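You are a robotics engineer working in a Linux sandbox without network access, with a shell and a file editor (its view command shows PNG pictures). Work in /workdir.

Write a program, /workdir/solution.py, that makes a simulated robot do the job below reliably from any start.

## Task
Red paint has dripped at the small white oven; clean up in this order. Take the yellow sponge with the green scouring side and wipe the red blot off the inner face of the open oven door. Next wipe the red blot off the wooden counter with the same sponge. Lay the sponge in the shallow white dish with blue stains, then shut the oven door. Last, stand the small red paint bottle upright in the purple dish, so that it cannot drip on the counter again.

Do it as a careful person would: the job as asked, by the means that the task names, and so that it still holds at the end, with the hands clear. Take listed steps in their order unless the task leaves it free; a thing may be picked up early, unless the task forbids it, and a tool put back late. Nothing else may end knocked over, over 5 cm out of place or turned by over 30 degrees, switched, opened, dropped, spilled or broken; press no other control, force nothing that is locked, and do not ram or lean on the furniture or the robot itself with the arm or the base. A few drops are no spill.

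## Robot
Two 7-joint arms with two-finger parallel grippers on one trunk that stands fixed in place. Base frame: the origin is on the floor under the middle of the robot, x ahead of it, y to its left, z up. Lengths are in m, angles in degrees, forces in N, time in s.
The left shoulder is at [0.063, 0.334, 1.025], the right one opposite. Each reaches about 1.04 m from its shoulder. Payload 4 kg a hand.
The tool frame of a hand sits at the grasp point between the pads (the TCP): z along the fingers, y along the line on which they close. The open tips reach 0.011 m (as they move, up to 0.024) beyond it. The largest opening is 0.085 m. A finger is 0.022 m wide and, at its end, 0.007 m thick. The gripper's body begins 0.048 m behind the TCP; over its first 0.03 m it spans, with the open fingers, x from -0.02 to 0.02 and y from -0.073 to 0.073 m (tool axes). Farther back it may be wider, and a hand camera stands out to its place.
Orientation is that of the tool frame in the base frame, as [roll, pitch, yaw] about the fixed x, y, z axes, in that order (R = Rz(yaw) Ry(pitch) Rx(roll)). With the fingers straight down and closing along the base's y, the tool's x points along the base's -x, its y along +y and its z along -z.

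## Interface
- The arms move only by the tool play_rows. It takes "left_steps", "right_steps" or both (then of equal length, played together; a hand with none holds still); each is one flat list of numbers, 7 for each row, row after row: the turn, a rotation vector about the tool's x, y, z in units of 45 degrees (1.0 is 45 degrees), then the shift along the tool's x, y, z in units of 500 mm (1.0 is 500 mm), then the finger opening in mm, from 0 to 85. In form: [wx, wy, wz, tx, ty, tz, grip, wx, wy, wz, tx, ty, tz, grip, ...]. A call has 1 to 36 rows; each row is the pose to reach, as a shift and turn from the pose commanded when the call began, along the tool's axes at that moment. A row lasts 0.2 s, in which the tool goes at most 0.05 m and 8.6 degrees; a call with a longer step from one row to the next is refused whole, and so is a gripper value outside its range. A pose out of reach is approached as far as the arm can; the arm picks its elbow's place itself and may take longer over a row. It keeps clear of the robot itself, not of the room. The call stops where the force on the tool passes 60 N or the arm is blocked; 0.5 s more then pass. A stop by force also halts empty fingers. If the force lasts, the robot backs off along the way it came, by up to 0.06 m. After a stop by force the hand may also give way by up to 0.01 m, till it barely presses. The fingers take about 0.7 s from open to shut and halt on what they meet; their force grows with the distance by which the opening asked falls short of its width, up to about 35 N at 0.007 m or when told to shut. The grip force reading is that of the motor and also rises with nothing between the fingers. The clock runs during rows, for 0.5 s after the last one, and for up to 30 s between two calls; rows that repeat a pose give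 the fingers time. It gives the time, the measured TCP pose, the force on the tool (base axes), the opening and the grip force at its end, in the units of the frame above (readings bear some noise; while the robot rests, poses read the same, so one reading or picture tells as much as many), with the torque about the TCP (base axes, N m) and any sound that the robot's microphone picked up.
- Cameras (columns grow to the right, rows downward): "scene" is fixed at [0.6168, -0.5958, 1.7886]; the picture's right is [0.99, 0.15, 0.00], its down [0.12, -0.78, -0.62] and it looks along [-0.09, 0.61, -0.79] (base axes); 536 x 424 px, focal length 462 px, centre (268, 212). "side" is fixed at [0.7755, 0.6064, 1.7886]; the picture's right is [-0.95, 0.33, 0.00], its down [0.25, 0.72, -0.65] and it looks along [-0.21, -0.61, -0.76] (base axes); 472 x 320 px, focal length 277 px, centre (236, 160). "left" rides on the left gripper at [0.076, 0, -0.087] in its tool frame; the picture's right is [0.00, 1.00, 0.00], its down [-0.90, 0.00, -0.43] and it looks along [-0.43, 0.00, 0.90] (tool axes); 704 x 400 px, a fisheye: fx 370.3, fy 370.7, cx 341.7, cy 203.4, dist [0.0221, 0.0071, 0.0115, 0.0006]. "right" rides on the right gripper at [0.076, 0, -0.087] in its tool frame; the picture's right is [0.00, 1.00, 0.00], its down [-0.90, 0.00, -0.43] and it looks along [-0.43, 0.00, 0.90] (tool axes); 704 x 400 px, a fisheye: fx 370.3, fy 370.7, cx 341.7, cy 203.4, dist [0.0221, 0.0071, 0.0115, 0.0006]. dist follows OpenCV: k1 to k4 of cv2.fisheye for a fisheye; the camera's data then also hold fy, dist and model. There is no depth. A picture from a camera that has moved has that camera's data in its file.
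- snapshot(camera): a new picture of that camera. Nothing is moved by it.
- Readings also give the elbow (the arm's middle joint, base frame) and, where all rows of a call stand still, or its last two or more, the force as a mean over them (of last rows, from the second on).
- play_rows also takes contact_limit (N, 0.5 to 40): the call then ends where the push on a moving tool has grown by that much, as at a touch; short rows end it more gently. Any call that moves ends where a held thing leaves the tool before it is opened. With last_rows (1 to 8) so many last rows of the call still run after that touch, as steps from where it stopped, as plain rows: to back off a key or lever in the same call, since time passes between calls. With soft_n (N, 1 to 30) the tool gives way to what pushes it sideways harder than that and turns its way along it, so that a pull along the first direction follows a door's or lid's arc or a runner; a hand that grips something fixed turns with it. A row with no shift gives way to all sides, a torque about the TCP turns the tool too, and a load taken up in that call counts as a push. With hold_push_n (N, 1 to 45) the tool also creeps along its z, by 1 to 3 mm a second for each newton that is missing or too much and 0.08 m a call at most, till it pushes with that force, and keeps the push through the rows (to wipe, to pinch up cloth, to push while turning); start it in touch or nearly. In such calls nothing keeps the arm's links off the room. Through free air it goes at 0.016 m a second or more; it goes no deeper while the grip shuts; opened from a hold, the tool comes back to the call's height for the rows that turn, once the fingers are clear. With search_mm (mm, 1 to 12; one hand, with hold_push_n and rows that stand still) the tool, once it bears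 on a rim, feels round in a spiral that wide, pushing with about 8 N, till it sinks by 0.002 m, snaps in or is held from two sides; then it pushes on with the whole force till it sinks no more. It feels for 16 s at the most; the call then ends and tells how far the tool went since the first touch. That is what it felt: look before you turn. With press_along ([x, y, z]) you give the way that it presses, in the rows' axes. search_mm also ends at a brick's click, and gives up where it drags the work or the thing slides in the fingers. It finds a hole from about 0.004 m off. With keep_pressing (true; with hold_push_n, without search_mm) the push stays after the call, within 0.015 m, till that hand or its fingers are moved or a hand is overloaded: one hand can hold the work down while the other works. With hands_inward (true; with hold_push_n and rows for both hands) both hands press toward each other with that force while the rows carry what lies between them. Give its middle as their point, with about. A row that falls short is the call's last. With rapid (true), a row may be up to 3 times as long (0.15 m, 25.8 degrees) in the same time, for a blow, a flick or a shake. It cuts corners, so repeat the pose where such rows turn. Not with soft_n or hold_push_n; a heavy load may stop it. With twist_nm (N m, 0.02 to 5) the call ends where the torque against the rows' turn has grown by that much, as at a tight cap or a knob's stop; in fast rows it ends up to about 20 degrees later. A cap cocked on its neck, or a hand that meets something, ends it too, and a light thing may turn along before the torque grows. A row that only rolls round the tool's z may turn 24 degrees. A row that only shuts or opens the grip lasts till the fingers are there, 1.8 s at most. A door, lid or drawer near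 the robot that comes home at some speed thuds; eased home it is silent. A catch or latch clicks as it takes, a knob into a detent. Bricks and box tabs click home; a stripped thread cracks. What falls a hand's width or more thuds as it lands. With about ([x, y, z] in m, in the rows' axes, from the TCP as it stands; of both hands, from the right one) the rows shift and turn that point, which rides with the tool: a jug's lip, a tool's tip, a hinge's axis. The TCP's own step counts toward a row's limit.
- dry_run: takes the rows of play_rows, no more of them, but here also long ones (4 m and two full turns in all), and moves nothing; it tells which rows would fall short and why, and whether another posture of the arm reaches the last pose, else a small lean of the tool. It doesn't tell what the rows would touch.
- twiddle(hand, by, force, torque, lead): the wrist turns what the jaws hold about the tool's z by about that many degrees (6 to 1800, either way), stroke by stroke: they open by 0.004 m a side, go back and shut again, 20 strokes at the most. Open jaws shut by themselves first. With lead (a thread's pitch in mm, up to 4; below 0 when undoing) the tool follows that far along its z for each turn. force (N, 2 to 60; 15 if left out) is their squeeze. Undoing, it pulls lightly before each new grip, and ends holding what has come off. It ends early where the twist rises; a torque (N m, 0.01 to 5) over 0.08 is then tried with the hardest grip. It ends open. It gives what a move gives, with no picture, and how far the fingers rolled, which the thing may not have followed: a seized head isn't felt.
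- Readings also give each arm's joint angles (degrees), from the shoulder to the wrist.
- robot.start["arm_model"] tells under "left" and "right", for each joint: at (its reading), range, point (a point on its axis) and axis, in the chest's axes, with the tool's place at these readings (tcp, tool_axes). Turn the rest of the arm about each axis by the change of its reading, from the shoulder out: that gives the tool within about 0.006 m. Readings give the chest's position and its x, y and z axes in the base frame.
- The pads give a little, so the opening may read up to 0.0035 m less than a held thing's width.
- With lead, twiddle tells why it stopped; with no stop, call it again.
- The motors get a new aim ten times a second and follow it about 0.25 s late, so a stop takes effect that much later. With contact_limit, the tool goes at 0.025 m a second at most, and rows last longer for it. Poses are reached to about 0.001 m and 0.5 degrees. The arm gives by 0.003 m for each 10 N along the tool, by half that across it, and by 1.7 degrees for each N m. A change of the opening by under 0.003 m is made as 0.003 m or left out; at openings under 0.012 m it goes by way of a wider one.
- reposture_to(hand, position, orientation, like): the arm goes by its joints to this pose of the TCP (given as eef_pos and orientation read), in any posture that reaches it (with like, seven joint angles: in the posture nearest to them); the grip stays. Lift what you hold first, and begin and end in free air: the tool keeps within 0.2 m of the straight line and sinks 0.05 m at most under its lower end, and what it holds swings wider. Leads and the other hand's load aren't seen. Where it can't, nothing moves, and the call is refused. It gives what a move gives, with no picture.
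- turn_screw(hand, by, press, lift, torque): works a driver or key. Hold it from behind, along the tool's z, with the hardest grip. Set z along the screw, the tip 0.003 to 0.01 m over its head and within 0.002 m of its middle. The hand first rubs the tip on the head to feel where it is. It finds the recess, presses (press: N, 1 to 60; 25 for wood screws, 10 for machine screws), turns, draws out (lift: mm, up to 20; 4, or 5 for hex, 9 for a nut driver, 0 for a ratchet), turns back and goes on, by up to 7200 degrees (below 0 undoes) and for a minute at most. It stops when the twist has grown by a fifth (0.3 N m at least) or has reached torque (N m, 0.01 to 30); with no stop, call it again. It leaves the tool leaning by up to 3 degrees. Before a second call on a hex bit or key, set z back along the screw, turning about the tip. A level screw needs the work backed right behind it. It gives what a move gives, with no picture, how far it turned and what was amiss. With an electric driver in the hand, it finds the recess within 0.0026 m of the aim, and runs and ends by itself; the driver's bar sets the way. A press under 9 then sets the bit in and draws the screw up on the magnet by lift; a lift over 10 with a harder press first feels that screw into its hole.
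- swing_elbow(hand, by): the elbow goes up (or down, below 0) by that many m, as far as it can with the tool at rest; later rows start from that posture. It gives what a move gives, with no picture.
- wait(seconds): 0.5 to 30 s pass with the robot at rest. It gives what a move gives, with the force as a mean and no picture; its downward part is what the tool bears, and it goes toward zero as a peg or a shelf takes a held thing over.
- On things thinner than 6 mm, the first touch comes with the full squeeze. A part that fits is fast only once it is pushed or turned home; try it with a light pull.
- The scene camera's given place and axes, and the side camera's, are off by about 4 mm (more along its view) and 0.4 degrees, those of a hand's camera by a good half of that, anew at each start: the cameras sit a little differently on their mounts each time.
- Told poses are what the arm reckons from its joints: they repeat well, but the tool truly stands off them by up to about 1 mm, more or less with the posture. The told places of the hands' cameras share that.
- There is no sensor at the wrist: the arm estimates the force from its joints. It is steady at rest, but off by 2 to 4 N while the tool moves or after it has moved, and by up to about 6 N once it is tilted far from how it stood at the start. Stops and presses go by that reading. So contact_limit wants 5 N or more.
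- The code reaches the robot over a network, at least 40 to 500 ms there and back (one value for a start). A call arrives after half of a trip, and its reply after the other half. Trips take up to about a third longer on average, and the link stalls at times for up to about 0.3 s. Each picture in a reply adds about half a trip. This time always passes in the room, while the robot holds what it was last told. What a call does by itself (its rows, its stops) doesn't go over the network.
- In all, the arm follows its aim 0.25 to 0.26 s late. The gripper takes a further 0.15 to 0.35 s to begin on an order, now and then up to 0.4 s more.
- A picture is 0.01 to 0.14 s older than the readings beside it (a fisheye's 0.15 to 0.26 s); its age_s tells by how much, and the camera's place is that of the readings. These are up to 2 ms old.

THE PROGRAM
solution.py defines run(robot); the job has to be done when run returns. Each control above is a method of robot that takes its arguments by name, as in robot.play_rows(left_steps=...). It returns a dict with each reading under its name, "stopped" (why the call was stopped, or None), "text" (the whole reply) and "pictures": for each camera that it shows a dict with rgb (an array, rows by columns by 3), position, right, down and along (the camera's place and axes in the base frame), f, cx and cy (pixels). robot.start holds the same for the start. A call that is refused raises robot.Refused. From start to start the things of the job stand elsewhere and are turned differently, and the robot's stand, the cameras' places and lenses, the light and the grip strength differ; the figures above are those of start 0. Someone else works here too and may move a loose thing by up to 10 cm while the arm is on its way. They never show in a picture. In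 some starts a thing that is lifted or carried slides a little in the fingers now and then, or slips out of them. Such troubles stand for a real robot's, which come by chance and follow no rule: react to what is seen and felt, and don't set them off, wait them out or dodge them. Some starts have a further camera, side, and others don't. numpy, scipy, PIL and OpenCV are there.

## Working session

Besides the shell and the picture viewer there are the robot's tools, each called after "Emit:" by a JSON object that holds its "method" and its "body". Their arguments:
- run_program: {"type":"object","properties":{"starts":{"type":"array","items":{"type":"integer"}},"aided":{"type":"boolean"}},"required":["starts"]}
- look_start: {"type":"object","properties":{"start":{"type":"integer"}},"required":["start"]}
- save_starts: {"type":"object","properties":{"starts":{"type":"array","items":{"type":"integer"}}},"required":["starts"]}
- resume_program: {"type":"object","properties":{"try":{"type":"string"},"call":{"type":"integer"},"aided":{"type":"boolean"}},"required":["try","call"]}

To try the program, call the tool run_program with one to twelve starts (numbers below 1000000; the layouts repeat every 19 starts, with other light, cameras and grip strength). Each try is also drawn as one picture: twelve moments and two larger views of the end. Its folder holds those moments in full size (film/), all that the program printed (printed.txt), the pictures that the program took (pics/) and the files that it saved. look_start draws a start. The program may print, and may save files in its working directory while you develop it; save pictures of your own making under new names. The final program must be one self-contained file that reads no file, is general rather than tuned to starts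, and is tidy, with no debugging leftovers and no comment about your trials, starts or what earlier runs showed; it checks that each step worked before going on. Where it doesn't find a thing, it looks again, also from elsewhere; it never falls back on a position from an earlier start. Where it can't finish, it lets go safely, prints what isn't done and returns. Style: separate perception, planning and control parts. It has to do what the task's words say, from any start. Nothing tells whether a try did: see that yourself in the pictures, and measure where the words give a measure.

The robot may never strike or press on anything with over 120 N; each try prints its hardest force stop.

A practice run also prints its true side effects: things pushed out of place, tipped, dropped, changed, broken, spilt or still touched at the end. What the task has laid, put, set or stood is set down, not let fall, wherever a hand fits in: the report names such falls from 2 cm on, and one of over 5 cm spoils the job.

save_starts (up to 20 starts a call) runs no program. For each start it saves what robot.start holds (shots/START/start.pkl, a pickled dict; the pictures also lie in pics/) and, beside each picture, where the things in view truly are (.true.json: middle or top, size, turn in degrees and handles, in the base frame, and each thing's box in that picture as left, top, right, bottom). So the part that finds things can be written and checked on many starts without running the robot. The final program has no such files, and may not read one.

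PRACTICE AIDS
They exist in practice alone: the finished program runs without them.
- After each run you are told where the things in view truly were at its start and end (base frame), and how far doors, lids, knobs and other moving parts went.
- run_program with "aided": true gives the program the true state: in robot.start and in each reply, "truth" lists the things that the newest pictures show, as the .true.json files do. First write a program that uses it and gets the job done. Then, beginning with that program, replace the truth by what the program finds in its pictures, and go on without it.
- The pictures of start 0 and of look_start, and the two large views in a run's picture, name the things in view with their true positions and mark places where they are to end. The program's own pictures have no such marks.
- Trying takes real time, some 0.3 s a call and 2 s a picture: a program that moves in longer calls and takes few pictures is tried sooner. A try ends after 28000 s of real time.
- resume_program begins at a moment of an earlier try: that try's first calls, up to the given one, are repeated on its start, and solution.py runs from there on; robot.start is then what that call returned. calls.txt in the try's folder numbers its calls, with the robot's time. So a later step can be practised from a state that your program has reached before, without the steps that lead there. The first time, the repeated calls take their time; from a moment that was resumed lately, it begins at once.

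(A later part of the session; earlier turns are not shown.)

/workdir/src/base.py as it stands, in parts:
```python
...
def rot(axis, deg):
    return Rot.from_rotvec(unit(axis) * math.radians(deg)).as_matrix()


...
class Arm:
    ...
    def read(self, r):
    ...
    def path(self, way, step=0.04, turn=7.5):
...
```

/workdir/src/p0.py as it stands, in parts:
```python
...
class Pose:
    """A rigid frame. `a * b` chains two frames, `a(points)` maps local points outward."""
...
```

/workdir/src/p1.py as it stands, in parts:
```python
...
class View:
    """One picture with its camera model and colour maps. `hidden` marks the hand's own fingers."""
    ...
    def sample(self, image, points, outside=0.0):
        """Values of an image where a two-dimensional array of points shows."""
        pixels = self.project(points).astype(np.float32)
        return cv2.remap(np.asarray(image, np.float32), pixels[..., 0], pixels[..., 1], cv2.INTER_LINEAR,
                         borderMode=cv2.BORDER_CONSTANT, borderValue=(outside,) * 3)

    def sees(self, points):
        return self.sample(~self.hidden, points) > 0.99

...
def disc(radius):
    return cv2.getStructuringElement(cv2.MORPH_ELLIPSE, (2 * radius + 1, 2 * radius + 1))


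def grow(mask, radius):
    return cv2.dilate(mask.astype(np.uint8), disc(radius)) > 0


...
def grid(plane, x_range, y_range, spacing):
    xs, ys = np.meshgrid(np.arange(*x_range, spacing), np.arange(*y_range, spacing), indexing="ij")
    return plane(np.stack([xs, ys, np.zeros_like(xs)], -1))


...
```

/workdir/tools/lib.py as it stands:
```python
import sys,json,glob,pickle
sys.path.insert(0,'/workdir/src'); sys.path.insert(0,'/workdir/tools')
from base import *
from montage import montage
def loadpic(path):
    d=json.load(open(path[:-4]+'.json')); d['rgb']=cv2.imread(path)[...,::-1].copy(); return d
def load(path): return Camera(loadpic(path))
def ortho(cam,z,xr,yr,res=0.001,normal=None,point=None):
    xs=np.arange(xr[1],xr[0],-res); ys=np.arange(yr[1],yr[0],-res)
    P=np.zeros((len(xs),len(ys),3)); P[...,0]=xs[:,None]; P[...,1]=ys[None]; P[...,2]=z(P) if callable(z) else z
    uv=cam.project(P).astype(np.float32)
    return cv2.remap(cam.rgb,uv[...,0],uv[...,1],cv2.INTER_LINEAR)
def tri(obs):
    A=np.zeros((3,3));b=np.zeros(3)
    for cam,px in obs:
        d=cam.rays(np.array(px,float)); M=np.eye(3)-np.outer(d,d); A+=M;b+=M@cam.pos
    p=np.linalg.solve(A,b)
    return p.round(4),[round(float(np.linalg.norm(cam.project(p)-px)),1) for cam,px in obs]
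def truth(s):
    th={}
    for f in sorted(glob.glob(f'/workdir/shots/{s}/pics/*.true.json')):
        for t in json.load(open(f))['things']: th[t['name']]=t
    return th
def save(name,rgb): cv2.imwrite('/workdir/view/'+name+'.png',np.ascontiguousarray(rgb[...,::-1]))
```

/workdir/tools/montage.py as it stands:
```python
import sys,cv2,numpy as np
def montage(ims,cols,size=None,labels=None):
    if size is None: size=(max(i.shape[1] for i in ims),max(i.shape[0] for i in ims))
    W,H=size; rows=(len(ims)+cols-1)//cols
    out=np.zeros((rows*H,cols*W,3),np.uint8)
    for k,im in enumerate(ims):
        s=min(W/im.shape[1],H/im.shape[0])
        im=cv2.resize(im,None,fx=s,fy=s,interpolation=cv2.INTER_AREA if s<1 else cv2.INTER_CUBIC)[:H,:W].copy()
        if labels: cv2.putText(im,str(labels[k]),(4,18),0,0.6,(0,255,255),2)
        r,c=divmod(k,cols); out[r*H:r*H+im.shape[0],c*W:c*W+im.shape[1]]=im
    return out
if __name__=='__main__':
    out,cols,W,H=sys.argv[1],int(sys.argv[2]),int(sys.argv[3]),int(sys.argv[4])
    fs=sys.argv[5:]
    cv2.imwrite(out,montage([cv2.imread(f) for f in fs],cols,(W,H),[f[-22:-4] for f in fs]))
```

View /workdir/view/a.png

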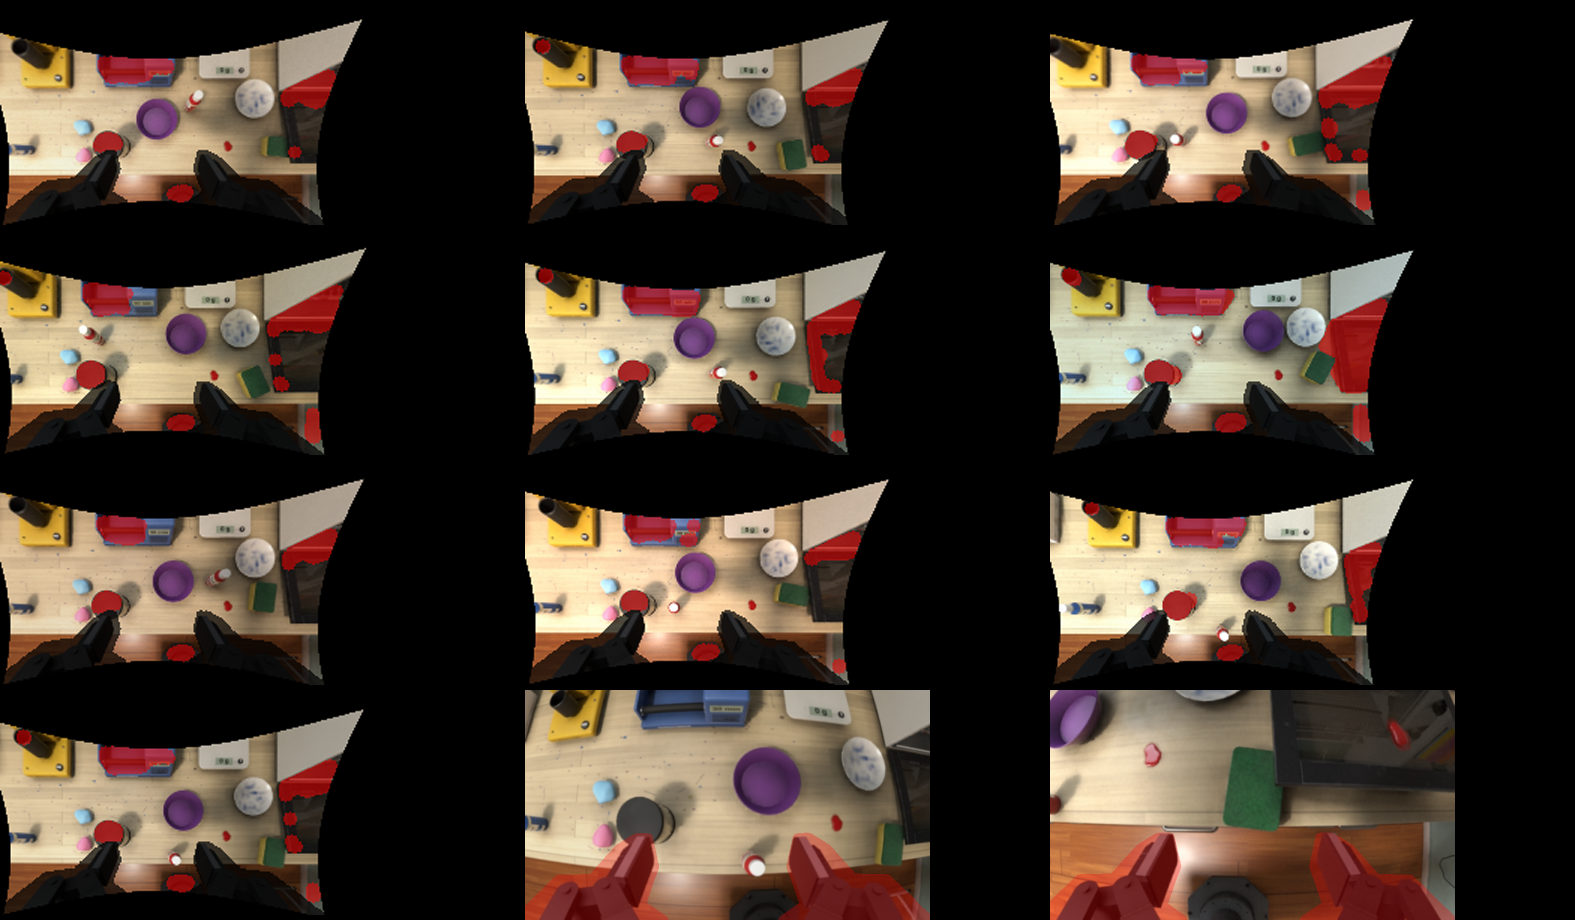

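View /workdir/start0/pics/000_scene.png

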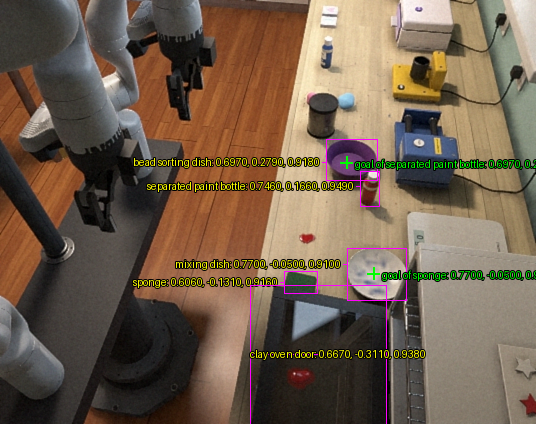

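```bash
cd /workdir && cat src/e2.py src/e3.py src/e4.py src/e5.py; nproc; free -g
```

```text
def tru(robot, name, cam="scene"):
    t = robot.snapshot(camera=cam)["truth"]
    for x in t:
        if x["name"] == name:
            return x

def syaw(s):
    c = np.array(s["corners"])[:, :2]
    e = [c[1] - c[0], c[2] - c[1]]
    e = max(e, key=np.linalg.norm)
    return (math.degrees(math.atan2(e[1], e[0])) + 90) % 180 - 90

def ori(R): return [float(v) for v in Rot.from_matrix(R).as_euler("xyz", degrees=True)]

def run(robot):
    A = Arm(robot, "right"); L = Arm(robot, "left")
    T = {t["name"]: t for t in robot.start["truth"]}
    edge = T["clay oven door"]["centre"][1] + 0.174
    r = robot.reposture_to(hand="left", position=[0.45, 0.35, 1.2], orientation=ori(tool(0, 25)), like=[0, 5, 0, 80, 0, 60, 0])
    r = robot.reposture_to(hand="right", position=[0.56, -0.2, 1.2], orientation=ori(tool(0, 25)), like=[20, 15, 0, 70, 0, 60, 0])
    A.read(r); A.snap()
    s = tru(robot, "sponge")
    c = np.array(s["centre"]); print(c, syaw(s), c[1] - edge)
    R = rot(X, -12) @ tool(0, 12)
    p = np.array([c[0], max(edge + 0.018, c[1] - 0.012), 0.924])
    tcp = p - R[:, 2] * 0.024
    A.go(tcp + [0, 0, 0.05], R, grip=0)
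    A.go(tcp, R, hold=3, step=0.01); A.show(); A.snap()
    d = edge + 0.075 - c[1]
    for part in range(2):
        r = robot.play_rows(right_steps=sum([[0, 0, 0] + list(R.T @ np.array([0, d / 12 * k, 0]) / 0.5) + [0] for k in range(1, 7)], []))
        A.read(r); A.show("drag"); A.snap()
    A.go(A.pos + [0, 0, 0.08], R, grip=0)
    s = tru(robot, "sponge")
    c = np.array(s["centre"]); print(c, syaw(s), c[1] - edge)
def wipe(A, p, R, normal, back):
  for k in range(4):
    A.go(p + normal * 0.02, R)
    r = A.go(p - normal * 0.015, R, step=0.004, contact_limit=6); A.show("touch")
    u = unit(np.cross(Y, normal))
    p0 = A.pos.copy() - normal * 0.003
    way = [(p0 + Y * 0.03, R), (p0 - Y * 0.03, R), (p0 + Y * 0.03, R), (p0 - Y * 0.03, R), (p0, R)]
    r = A.follow(way, step=0.01, hold_push_n=7, press_along=[float(v) for v in R.T @ -normal]); A.show("wiped")
    A.go(A.pos + Z * 0.04)
    A.go(p - X * back + Z * 0.07, hold=1); A.snap()

def run(robot):
    st = robot.start if "right_eef_pos" in robot.start else robot.wait(seconds=0.5)
    robot.start = st
    A = Arm(robot, "right"); A.grip = 40
    c = np.array([0.563, -0.115, 0.916])
    R = tool(0, 30)
    tipc = np.array([c[0] + 0.002, c[1], 0.918])
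    tcp = tipc - R[:, 2] * 0.0215
    off = tcp - np.array([c[0], c[1], 0.9])
    T = rot(Y, 7.3)
    n = T @ Z
    blot = np.array([0.626, -0.361, 0.947])
    A.go(blot + T @ off + Z * 0.07 - X * 0.105, T @ R, hold=1); A.snap()
    wipe(A, blot + T @ off, T @ R, n, 0.105)
    print(tru(robot, "sponge"))
    blot = np.array([0.608, -0.02, 0.9])
    A.go(blot + off + Z * 0.11 - X * 0.105, R)
    A.go(blot + off + Z * 0.07 - X * 0.105, R, hold=1); A.snap()
    wipe(A, blot + off, R, Z, 0.105)
    print(tru(robot, "sponge"))
def run(robot):
    st = robot.start if "right_eef_pos" in robot.start else robot.wait(seconds=0.5)
    robot.start = st
    A = Arm(robot, "right"); A.grip = 40
    L = Arm(robot, "left")
    R = tool(0, 30)
    off = np.array([0.002, 0, 0.018]) - R[:, 2] * 0.0215
    T = rot(Z, 10)
    dish = np.array([0.77, -0.1, 0.907])
    A.go(dish + T @ off + Z * 0.08 - X * 0.11, T @ R, hold=1); A.snap()
    A.go(dish + T @ off + Z * 0.04, T @ R); A.show()
    A.go(dish + T @ off - Z * 0.005, T @ R, step=0.004, contact_limit=5); A.show("touch")
    A.go(A.pos, A.R, grip=70, hold=4); A.show()
    A.go(A.pos + Z * 0.08 - X * 0.04); A.snap(); print(tru(robot, "sponge"))
    R = tool(-20, 45)
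    piv = np.array([0.787, -0.361 + 0.174 - 0.02, 0.922])
    def tcp(phi, r=0.218):
        a = math.radians(phi)
        return piv + r * np.array([-math.sin(a), 0, math.cos(a)]) - R @ np.array([0.011, 0, 0.024])
    p = tcp(89)
    A.go(p - X * 0.05 + Z * 0.1, R, grip=0); A.show(); A.snap()
    A.go(p - X * 0.05, R); A.show()
    A.go(p, R, step=0.01); A.show(); A.snap()
    last = 89
    for phi in (80, 60, 40, 20, 10, 6, 3, 1.5, 0.5, -0.5):
        A.follow([(tcp(a), R) for a in np.linspace(last, phi, max(2, int((last - phi) / 3) + 1))[1:]], hold=2); last = phi
        t = tru(robot, "clay oven door", "right")
        print(phi, A.force, A.joints, t and t["now"]); extra(A.reply)
    A.go(A.pos - X * 0.1, step=0.02); A.snap(); print(tru(robot, "clay oven door"))
    A.go([0.52, -0.3, 1.2], tool(0, 40), grip=85); A.show(); A.snap()
    # bottle
    b = np.array([0.527, 0.232, 0.9])
    R = tool(-20, 30)
    L.go(b + Z * 0.2 - X * 0.03, R, grip=60); L.show(); L.snap()
    g = b + Z * 0.06 - R[:, 2] * 0.01
    L.go(g - R[:, 2] * 0.07, R); L.snap()
    L.go(g, R, step=0.015); L.snap()
    for gr in (34, 30, 26):
        L.go(g, R, grip=gr, hold=3); L.show(gr)
    L.go(g + Z * 0.06); L.snap()
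    d = np.array([0.694, 0.106, 0.907]) - b
    L.go(g + d + Z * 0.055); L.show(); L.snap()
    L.go(g + d - Z * 0.01, step=0.004, contact_limit=5); L.show("touch"); print(L.pos - g)
    L.go(L.pos, grip=60, hold=4)
    L.go(L.pos - R[:, 2] * 0.09); L.snap()
def run(robot):
    A = Arm(robot, "right"); L = Arm(robot, "left")
    data = []
    T = {t["name"]: t for t in robot.start["truth"]}
    def grab(tag, cam):
        r = robot.snapshot(camera=cam)
        data.append(dict(tag=tag, cam=cam, pic=r["pictures"][cam], truth=r["truth"], left=(L.pos, L.R, L.gap), right=(A.pos, A.R, A.gap)))
    for arm, p, like in ((L, [0.58, 0.28, 1.2], [5, 15, 0, 70, 0, 65, 0]), (A, [0.58, -0.18, 1.2], [20, 15, 0, 70, 0, 65, -20])):
        r = robot.reposture_to(hand=arm.name, position=p, orientation=ori(tool(0, 32)), like=like)
        arm.read(r)
    grab("survey", "left"); grab("survey", "right"); grab("survey", "scene")
    s = np.array(T["sponge"]["centre"]); b = np.array(T["separated paint bottle"]["centre"])
    A.go([s[0] - 0.06, s[1] + 0.01, 1.06], tool(0, 30), hold=1); grab("sponge", "right")
    L.go([b[0] - 0.07, b[1], 1.09], tool(0, 30), hold=1); grab("bottle", "left")
    pickle.dump(data, open("data.pkl", "wb"))
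2
               total        used        free      shared  buff/cache   available
Mem:               3           0           3           0           0           3
Swap:              0           0           0
```

```bash
cd /workdir && ls runs/005_start8/pics runs/006_start8/pics runs/007_start8/pics | tr '\n' ' '; python3 tools/montage.py view/a.png 3 528 300 $(ls runs/006_start8/pics/*right.png | tail -10)
```

```text
runs/005_start8/pics: 019_right.json 019_right.png 021_right.json 021_right.png 026_right.json 026_right.png 028_right.json 028_right.png 029_scene.json 029_scene.png 034_right.json 034_right.png 036_right.json 036_right.png 040_right.json 040_right.png 041_scene.json 041_scene.png 046_right.json 046_right.png 048_right.json 048_right.png 052_right.json 052_right.png 053_scene.json 053_scene.png  runs/006_start8/pics: 031_right.json 031_right.png 039_right.json 039_right.png 047_right.json 047_right.png 055_right.json 055_right.png 063_right.json 063_right.png 064_scene.json 064_scene.png 068_right.json 068_right.png 075_right.json 075_right.png 083_right.json 083_right.png 090_right.json 090_right.png 097_right.json 097_right.png 098_scene.json 098_scene.png  runs/007_start8/pics: 100_right.json 100_right.png 106_right.json 106_right.png 107_scene.json 107_scene.png 109_right.json 109_right.png 112_right.json 112_right.png 114_right.json 114_right.png 117_right.json 117_right.png 119_right.json 119_right.png 121_right.json 121_right.png 123_right.json 123_right.png 125_right.json 125_right.png 128_right.json 128_right.png 130_right.json 130_right.png 132_right.json 132_right.png 134_right.json 134_right.png 136_right.json 136_right.png 137_scene.json 137_scene.png 139_right.json 139_right.png 141_left.json 141_left.png 143_left.json 143_left.png 145_left.json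 145_left.png 151_left.json 151_left.png 153_left.json 153_left.png 158_left.json 158_left.png 
```

View /workdir/view/a.png

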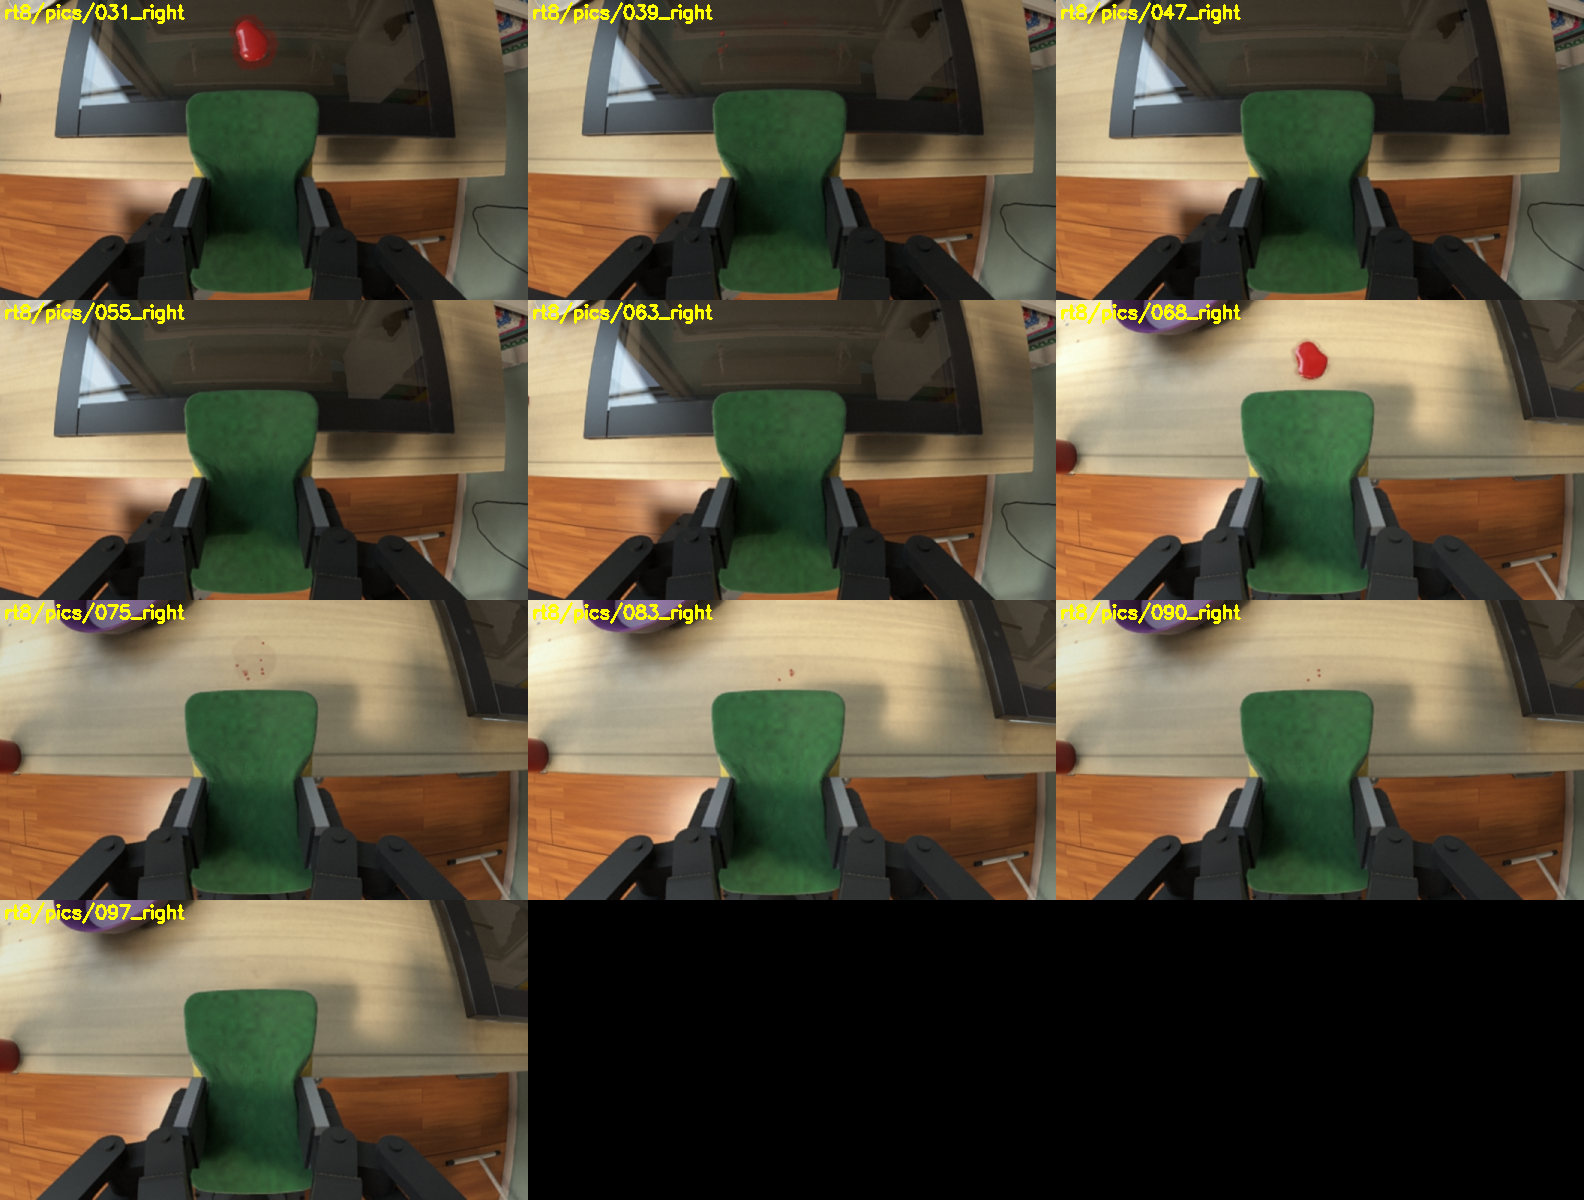

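```bash
cd /workdir && cat > tools/final.py <<'EOF'
import sys,glob,json,pickle,os
sys.path.insert(0,'/workdir/tools')
from lib import truth,save,montage,loadpic
for _f in sorted(glob.glob('/workdir/src/p[0-4].py')): exec(compile(open(_f).read(),_f,'exec'))
def hand_of(pic):
    # tool pose from the hand camera's pose
    C=np.array([pic['right'],pic['down'],pic['along']]).T
    a=math.radians(25.5); T=np.array([[0,1,0],[-math.cos(a),0,-math.sin(a)],[-math.sin(a),0,math.cos(a)]]).T
    R=C@T.T
    return Pose(np.array(pic['position'])-R@np.array([0.076,0,-0.087]),R)
def view_of(path,opening=0.085):
    pic=loadpic(path)
    return View(pic,hand_of(pic),opening) if pic.get('model')=='fisheye' else View(pic)
EOF
cat > tools/t1.py <<'EOF'
from final import *
ims=[]
for f in sorted(glob.glob('/workdir/runs/006_start8/pics/*right.png')):
    v=view_of(f,0.04); n=int(os.path.basename(f)[:3])
    S=Pose([0.626,-0.361,0.948],rot(Y,7.3)) if n<65 else Pose([0.608,-0.02,0.9])
    pl=grid(S,(-0.07,0.07),(-0.07,0.07),0.0005)
    rgb=v.sample(v.rgb,pl); lg=np.log(rgb+0.03)
    red=lg[...,0]-lg[...,1]
    u8=np.clip(red*100+100,0,255).astype(np.uint8)
    ex=red-(cv2.medianBlur(u8,41).astype(np.float32)-100)/100
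    ok=v.sees(pl)&~grow(v.sample(v.green+v.purple,pl)>0.3,6)
    ok=cv2.erode(ok.astype(np.uint8),disc(4))>0
    print(n,np.round(np.sort(ex[ok])[[-1,-10,-50,-500]],3),ex[ok].std().round(3))
    ims.append((rgb[::-1,::-1]*255).astype(np.uint8)); ims.append(np.dstack([np.clip(ex*ok*800+50,0,255)[::-1,::-1].astype(np.uint8)]*3))
save('a',montage(ims,6,(260,260)))
EOF
cd tools && python3 t1.py
```

```text
31 [0.679 0.671 0.641 0.402] 0.087
39 [0.632 0.574 0.448 0.116] 0.037
47 [0.162 0.147 0.092 0.048] 0.018
55 [0.153 0.125 0.074 0.043] 0.017
63 [0.115 0.092 0.079 0.043] 0.017
68 [1.111 1.052 0.98  0.637] 0.097
75 [0.354 0.278 0.199 0.033] 0.013
83 [0.341 0.282 0.186 0.02 ] 0.01
90 [0.249 0.206 0.125 0.018] 0.008
97 [0.032 0.031 0.027 0.018] 0.005
```

View /workdir/view/a.png

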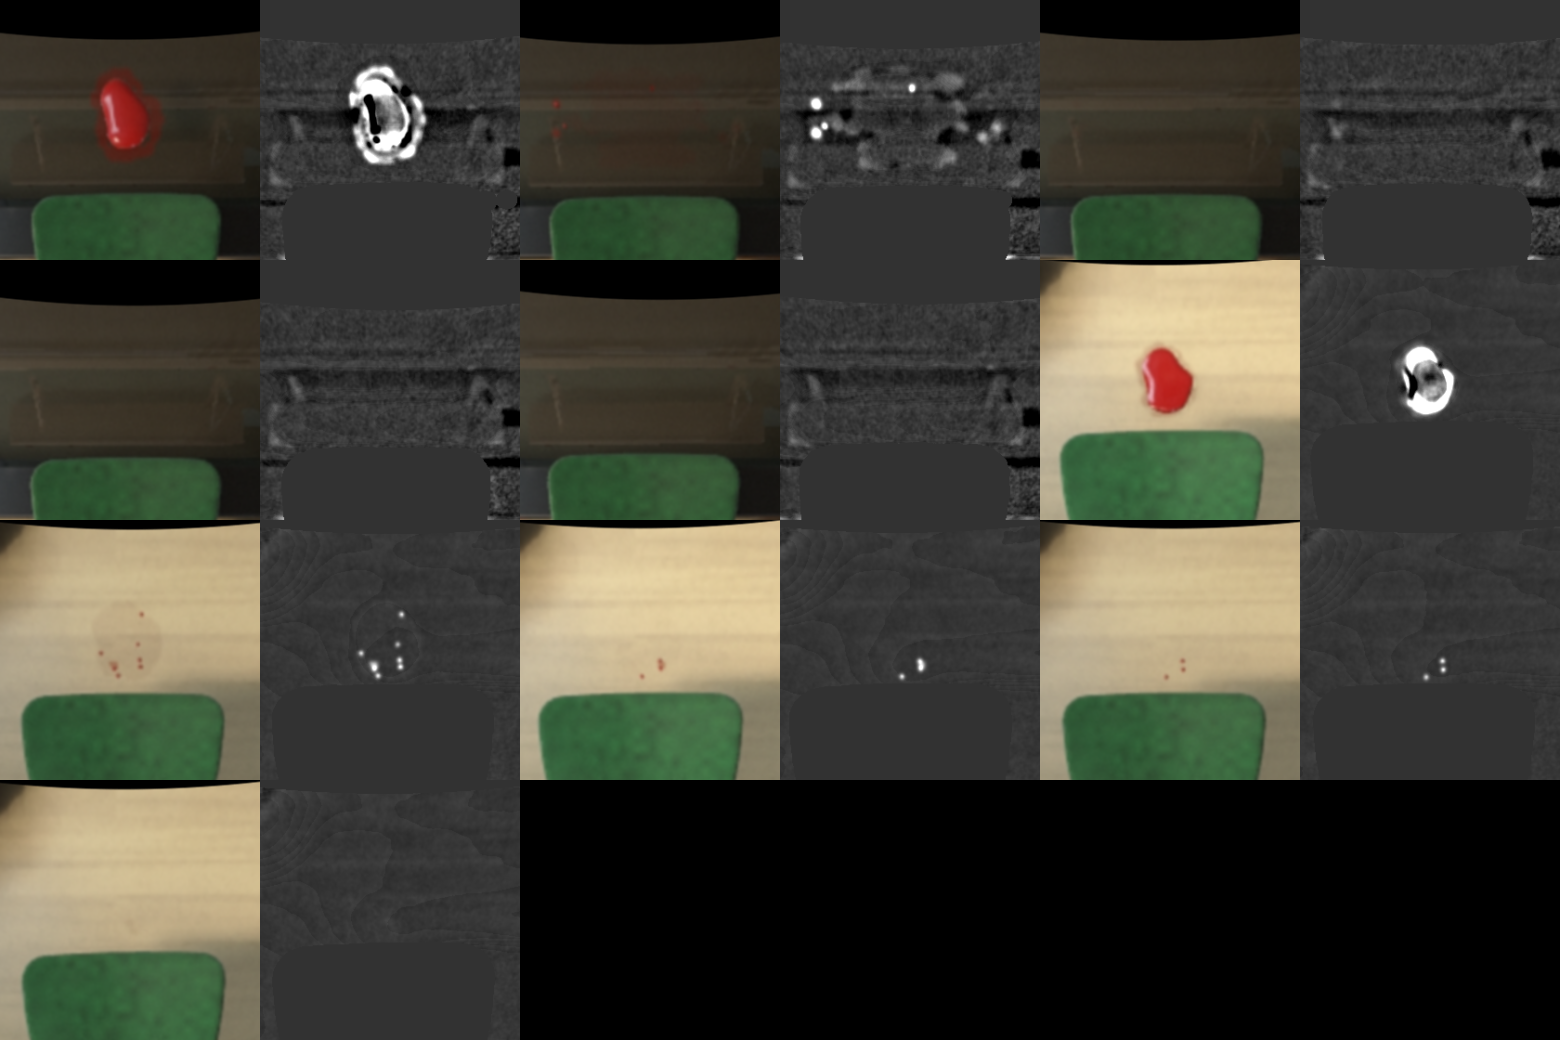

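```bash
cd /workdir/tools && cat > t1.py <<'EOF'
from final import *
for f in sorted(glob.glob('/workdir/runs/006_start8/pics/*right.png')):
    v=view_of(f,0.04); n=int(os.path.basename(f)[:3])
    S=Pose([0.626,-0.361,0.948],rot(Y,7.3)) if n<65 else Pose([0.608,-0.02,0.9])
    pl=grid(S,(-0.07,0.07),(-0.07,0.07),0.0005)
    rgb=v.sample(v.rgb,pl)
    bg=cv2.medianBlur((rgb*255).round().astype(np.uint8),41).astype(np.float32)/255
    d=rgb-bg
    e1=d[...,0]-d[...,1]; e2=d[...,0]-2*d[...,1]+d[...,2]
    ok=v.sees(pl)&~grow(v.sample(v.green+v.purple,pl)>0.3,6)
    ok=cv2.erode(ok.astype(np.uint8),disc(4))>0
    print(n,*[np.round(np.sort(e[ok])[[-1,-10,-50,-500]],3) for e in (e1,e2,np.minimum(e1,e2))])
EOF
python3 t1.py
```

```text
31 [0.289 0.279 0.253 0.14 ] [0.303 0.293 0.268 0.156] [0.289 0.279 0.253 0.139]
39 [0.222 0.196 0.128 0.031] [0.234 0.205 0.143 0.031] [0.222 0.196 0.128 0.028]
47 [0.091 0.084 0.054 0.021] [0.179 0.158 0.075 0.02 ] [0.091 0.081 0.049 0.017]
55 [0.153 0.119 0.077 0.02 ] [0.179 0.168 0.127 0.02 ] [0.152 0.119 0.074 0.017]
63 [0.117 0.097 0.063 0.022] [0.17  0.156 0.096 0.02 ] [0.116 0.096 0.062 0.017]
68 [0.352 0.342 0.321 0.195] [0.439 0.42  0.395 0.251] [0.352 0.342 0.321 0.195]
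75 [0.146 0.126 0.093 0.019] [0.193 0.166 0.124 0.023] [0.146 0.126 0.093 0.017]
83 [0.165 0.141 0.104 0.008] [0.221 0.195 0.14  0.014] [0.165 0.141 0.104 0.007]
90 [0.112 0.101 0.063 0.007] [0.156 0.138 0.087 0.014] [0.112 0.101 0.063 0.007]
97 [0.029 0.019 0.01  0.007] [0.023 0.021 0.018 0.012] [0.013 0.01  0.008 0.006]
```

```bash
cd /workdir && grep -v "^{" runs/006_start8/printed.txt | cut -c1-220 | head -20; grep -v "^{" runs/007_start8/printed.txt | cut -c1-250; python3 - <<'EOF'
import sys; sys.path.insert(0,'tools')
from lib import *
T=truth(8)
for k,v in T.items(): print(k,{a:b for a,b in v.items() if a not in('name','corners')})
EOF
```

```text
touch t 43.8 pos [ 0.6228 -0.3616  0.992 ] ori [-179.9, -23.0, -0.2] F [ 0.2 -0.1  0.9] gap 0.0413 gf 5.6 q [1.3, 22.3, 7.9, 93.6, -7.8, 41.6, 10.0] stop stopped in row 6 (right hand): the force on the tool changed by as
wiped t 49.4 pos [ 0.6222 -0.3655  0.984 ] ori [179.3, -23.0, 0.1] F [ 0.8 -4.8  8.3] gap 0.042 gf 7.1 q [1.0, 22.7, 7.6, 94.7, -6.9, 40.0, 9.8] stop None
touch t 56.9 pos [ 0.6228 -0.3611  0.9918] ori [-179.8, -22.7, 0.1] F [-1.1 -0.2  3.2] gap 0.0413 gf 5.8 q [0.6, 22.5, 7.0, 93.3, -7.3, 42.1, 9.9] stop stopped in row 7 (right hand): the force on the tool changed by as m
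wiped t 63.3 pos [ 0.6223 -0.365   0.985 ] ori [179.1, -23.5, -0.2] F [ 0.7 -4.7  6.1] gap 0.0415 gf 7.0 q [1.0, 22.5, 7.2, 95.0, -6.0, 39.3, 8.5] stop None
touch t 71.5 pos [ 0.6227 -0.3607  0.9911] ori [-179.9, -23.3, 0.2] F [-1.9 -0.5  1.1] gap 0.0413 gf 6.6 q [0.0, 22.2, 6.1, 94.1, -6.9, 40.8, 9.7] stop stopped in row 7 (right hand): the force on the tool changed by as m
wiped t 77.9 pos [ 0.6216 -0.3648  0.9844] ori [179.6, -22.9, -0.1] F [ 1.6 -5.4  5.7] gap 0.042 gf 7.6 q [-0.1, 22.7, 6.1, 94.5, -6.1, 40.2, 8.9] stop None
touch t 83.9 pos [ 0.6234 -0.361   0.9918] ori [-180.0, -23.1, 0.4] F [0.5 0.1 0.5] gap 0.0413 gf 6.0 q [-0.4, 22.3, 5.5, 93.6, -6.3, 41.3, 9.3] stop stopped in row 6 (right hand): the force on the tool changed by as muc
wiped t 90.3 pos [ 0.6223 -0.3646  0.9847] ori [179.8, -23.0, -0.6] F [ 0.7 -5.6  7. ] gap 0.042 gf 7.5 q [-0.5, 22.7, 5.5, 94.4, -5.8, 40.2, 8.2] stop None
touch t 102.6 pos [ 0.5994 -0.0194  0.9405] ori [-179.9, -30.5, -0.2] F [-1.1 -0.7  1. ] gap 0.0415 gf 5.7 q [36.5, 33.1, -3.8, 89.8, 35.4, 37.9, -64.1] stop stopped in row 8 (right hand): the force on the tool changed b
wiped t 108.2 pos [ 0.6004 -0.0237  0.9328] ori [179.9, -30.0, -0.4] F [-0.5 -6.1  6.9] gap 0.042 gf 7.8 q [36.8, 33.6, -2.6, 90.2, 34.3, 37.2, -63.3] stop None
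touch t 115.7 pos [ 0.5994 -0.0196  0.9412] ori [179.8, -30.2, 0.0] F [-1.2 -0.7  1.4] gap 0.0413 gf 5.8 q [37.7, 33.1, -2.0, 89.3, 33.1, 38.2, -62.1] stop stopped in row 7 (right hand): the force on the tool changed by 
wiped t 121.4 pos [ 0.601  -0.0234  0.9329] ori [179.7, -30.0, 0.1] F [ 0.9 -4.8  6.5] gap 0.042 gf 8.0 q [37.9, 33.6, -0.7, 90.1, 32.5, 36.7, -61.4] stop None
touch t 129.1 pos [ 0.5993 -0.0194  0.9407] ori [-179.8, -30.2, -0.1] F [-1.2 -1.   2.3] gap 0.0413 gf 5.6 q [38.7, 32.9, -0.1, 89.8, 31.5, 37.1, -60.8] stop stopped in row 7 (right hand): the force on the tool changed b
wiped t 134.7 pos [ 0.6003 -0.0236  0.9325] ori [179.7, -30.3, -0.3] F [-1.3 -6.1  7.1] gap 0.042 gf 8.0 q [39.6, 33.5, 1.6, 90.5, 31.3, 35.9, -61.1] stop None
touch t 141.1 pos [ 0.6    -0.0186  0.9398] ori [-179.8, -30.9, -0.1] F [-0.7  0.4  1.5] gap 0.0415 gf 6.0 q [40.6, 32.9, 2.4, 90.3, 30.7, 35.8, -60.8] stop stopped in row 8 (right hand): the force on the tool changed by
wiped t 146.9 pos [ 0.6009 -0.0224  0.9327] ori [179.7, -30.0, 0.0] F [ 0.6 -6.2  6.3] gap 0.042 gf 7.9 q [40.3, 33.6, 2.8, 90.0, 29.3, 36.0, -59.2] stop None
 t 153.9 pos [ 0.7608 -0.1013  0.984 ] ori [-179.9, -30.0, 10.1] F [-0.3 -0.5 -1.2] gap 0.0413 gf 4.5 q [16.7, 42.4, -6.9, 63.5, 13.9, 45.3, -17.7] stop None
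touch t 157.2 pos [ 0.7618 -0.1011  0.946 ] ori [-179.9, -30.5, 10.1] F [ 0.5 -0.4  1.3] gap 0.0413 gf 5.6 q [17.1, 44.1, -5.8, 67.7, 14.5, 39.0, -19.0] stop stopped in row 12 (right hand): the force on the tool changed by as much as was asked; the c
 t 159.5 pos [ 0.7615 -0.1012  0.9457] ori [-179.9, -30.5, 10.1] F [ 0.4 -0.1 -0.9] gap 0.0703 gf 0.1 q [17.1, 44.0, -5.8, 67.8, 14.5, 39.0, -19.1] stop None
 t 163.5 pos [ 0.4958 -0.1999  1.0362] ori [-179.7, -44.6, -20.2] F [ 1.7  1.7 -1.2] gap 0.0 gf 29.2 q [82.7, 8.7, 47.4, 119.9, 51.6, 39.2, -94.1] stop None
 t 165.0 pos [ 0.4966 -0.1992  0.9347] ori [179.6, -45.3, -19.7] F [ 1.2 -0.5 -0.5] gap 0.0 gf 29.7 q [83.2, 27.5, 55.5, 129.5, 65.0, 15.6, -117.1] stop None
 t 166.7 pos [ 0.5454 -0.1979  0.9345] ori [179.6, -45.1, -19.6] F [-0.6 -0.7 -1.4] gap 0.0 gf 29.3 q [72.0, 29.4, 48.7, 122.6, 60.6, 15.0, -109.2] stop None
80 [-0.9  0.2 -3.1] [68.4, 22.7, 42.8, 119.5, 55.2, 23.0, -100.1] 75.4
    ["right joints allow a turn about the tool's z of: [190.0, -290.0]"]
60 [-1.4  1.3 -4.3] [61.5, 16.5, 35.6, 108.9, 44.1, 34.3, -81.9] 57.1
    ["right joints allow a turn about the tool's z of: [190.0, -270.0]"]
40 [-1.   0.6 -1.9] [53.5, 17.2, 31.4, 95.6, 34.5, 40.8, -66.2] 38.1
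    ["right joints allow a turn about the tool's z of: [190.0, -250.0]"]
20 [-1.4 -1.3 -2. ] [43.2, 23.6, 27.0, 78.5, 24.1, 47.4, -52.8] 18.1
    ["right joints allow a turn about the tool's z of: [180.0, -250.0]"]
10 [-0.6 -0.7 -1.7] [38.8, 27.9, 25.4, 70.1, 20.7, 49.6, -48.6] 7.8
    ["right joints allow a turn about the tool's z of: [170.0, -240.0]"]
6 [-0.6  0.3 -1.7] [36.5, 29.9, 24.3, 65.9, 18.8, 51.5, -46.3] -0.0
    ["right joints allow a turn about the tool's z of: [170.0, -240.0]", 'heard: click']
3 [-0.4 -1.  -2. ] [35.5, 31.2, 23.9, 63.9, 18.2, 51.4, -45.3] -0.0
    ["right joints allow a turn about the tool's z of: [170.0, -240.0]"]
1.5 [-4.8 -0.9  0. ] [34.7, 32.2, 23.6, 61.5, 17.5, 53.1, -44.8] -0.0
    ["right joints allow a turn about the tool's z of: [170.0, -240.0]"]
0.5 [-14.7  -1.1   1.6] [34.6, 32.5, 23.5, 61.0, 17.3, 53.6, -44.6] -0.0
    ["right joints allow a turn about the tool's z of: [170.0, -240.0]"]
-0.5 [-32.9  -1.9   4.4] [34.2, 32.7, 23.3, 60.4, 17.0, 54.1, -44.4] -0.0
    ["right joints allow a turn about the tool's z of: [160.0, -240.0]"]
 t 189.5 pos [ 0.5201 -0.2996  1.2006] ori [180.0, -40.1, 0.1] F [ 0.3  0.3 -1.2] gap 0.0852 gf 0.1 q [38.3, -8.9, 26.4, 98.7, 14.1, 50.3, -15.9] stop None
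 t 191.4 pos [0.4969 0.2315 1.0995] ori [-179.9, -30.1, -20.1] F [-0.1  0.1  0.3] gap 0.0605 gf 0.1 q [3.4, -1.2, -5.1, 105.6, -8.0, 46.3, 15.6] stop None
34 t 196.3 pos [0.5221 0.2334 0.9689] ori [-180.0, -29.8, -20.0] F [ 1.  -0.6 -0.7] gap 0.0348 gf 1.2 q [3.4, 11.0, -5.0, 118.7, -13.4, 21.6, 23.2] stop None
30 t 197.8 pos [0.5225 0.2346 0.9692] ori [180.0, -30.3, -20.0] F [ 0.1 -1.1  0.1] gap 0.0341 gf 16.7 q [2.6, 10.8, -5.5, 119.2, -14.4, 20.9, 24.3] stop None
26 t 199.2 pos [0.5223 0.2338 0.9691] ori [-180.0, -29.8, -20.0] F [ 0.9 -0.9  2. ] gap 0.0336 gf 27.3 q [3.3, 10.9, -5.0, 118.8, -13.5, 21.6, 23.3] stop None
 t 202.5 pos [0.6904 0.1077 1.0302] ori [-180.0, -29.8, -20.0] F [-0.1  0.7 -0.7] gap 0.0336 gf 27.2 q [18.6, 30.4, -0.8, 76.0, 0.0, 43.8, 0.8] stop None
touch t 207.0 pos [0.6891 0.1083 0.9729] ori [-180.0, -29.8, -20.0] F [ 0.7 -0.7  0.7] gap 0.0336 gf 27.2 q [18.6, 33.1, -0.9, 82.5, 0.2, 34.7, 0.7] stop stopped in row 17 (left hand): the force on the tool changed by as much as was asked; the comman
[ 0.16679846 -0.1254101   0.00423975]
sponge {'centre': [0.564, -0.165, 0.916], 'top_z': 0.932, 'box': [214, 170, 244, 194]}
mixing dish {'centre': [0.77, -0.1, 0.91], 'size': [0.13, 0.127, 0.02], 'yaw': 0.0, 'tilt': 0, 'foot_top_z': [0.9, 0.92], 'box': [152, 193, 192, 227]}
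clay oven door {'centre': [0.667, -0.361, 0.938], 'handles': [[0.567, -0.358, 0.906]], 'moves': 'turns', 'axis': [0.0, -1.0, 0.0], 'pivot': [0.787, -0.4, 0.922], 'now': 82.7, 'shut_open': [0.0, 88.0], 'box': [154, 110, 230, 191]}
separated paint bottle {'centre': [0.527, 0.232, 0.949], 'size': [0.035, 0.035, 0.098], 'yaw': -172.0, 'tilt': 0, 'foot_top_z': [0.9, 0.998], 'box': [272, 270, 288, 297]}
bead sorting dish {'centre': [0.694, 0.106, 0.918], 'size': [0.132, 0.129, 0.036], 'yaw': -178.0, 'tilt': 0, 'foot_top_z': [0.9, 0.936], 'box': [184, 237, 232, 281]}
```

```bash
cd /workdir && python3 tools/montage.py view/a.png 3 528 300 runs/007_start8/pics/{100,106,109,112,134,136,139}_right.png runs/007_start8/pics/{143,145,151,153,158}_left.png
```

```text
(no output)
```

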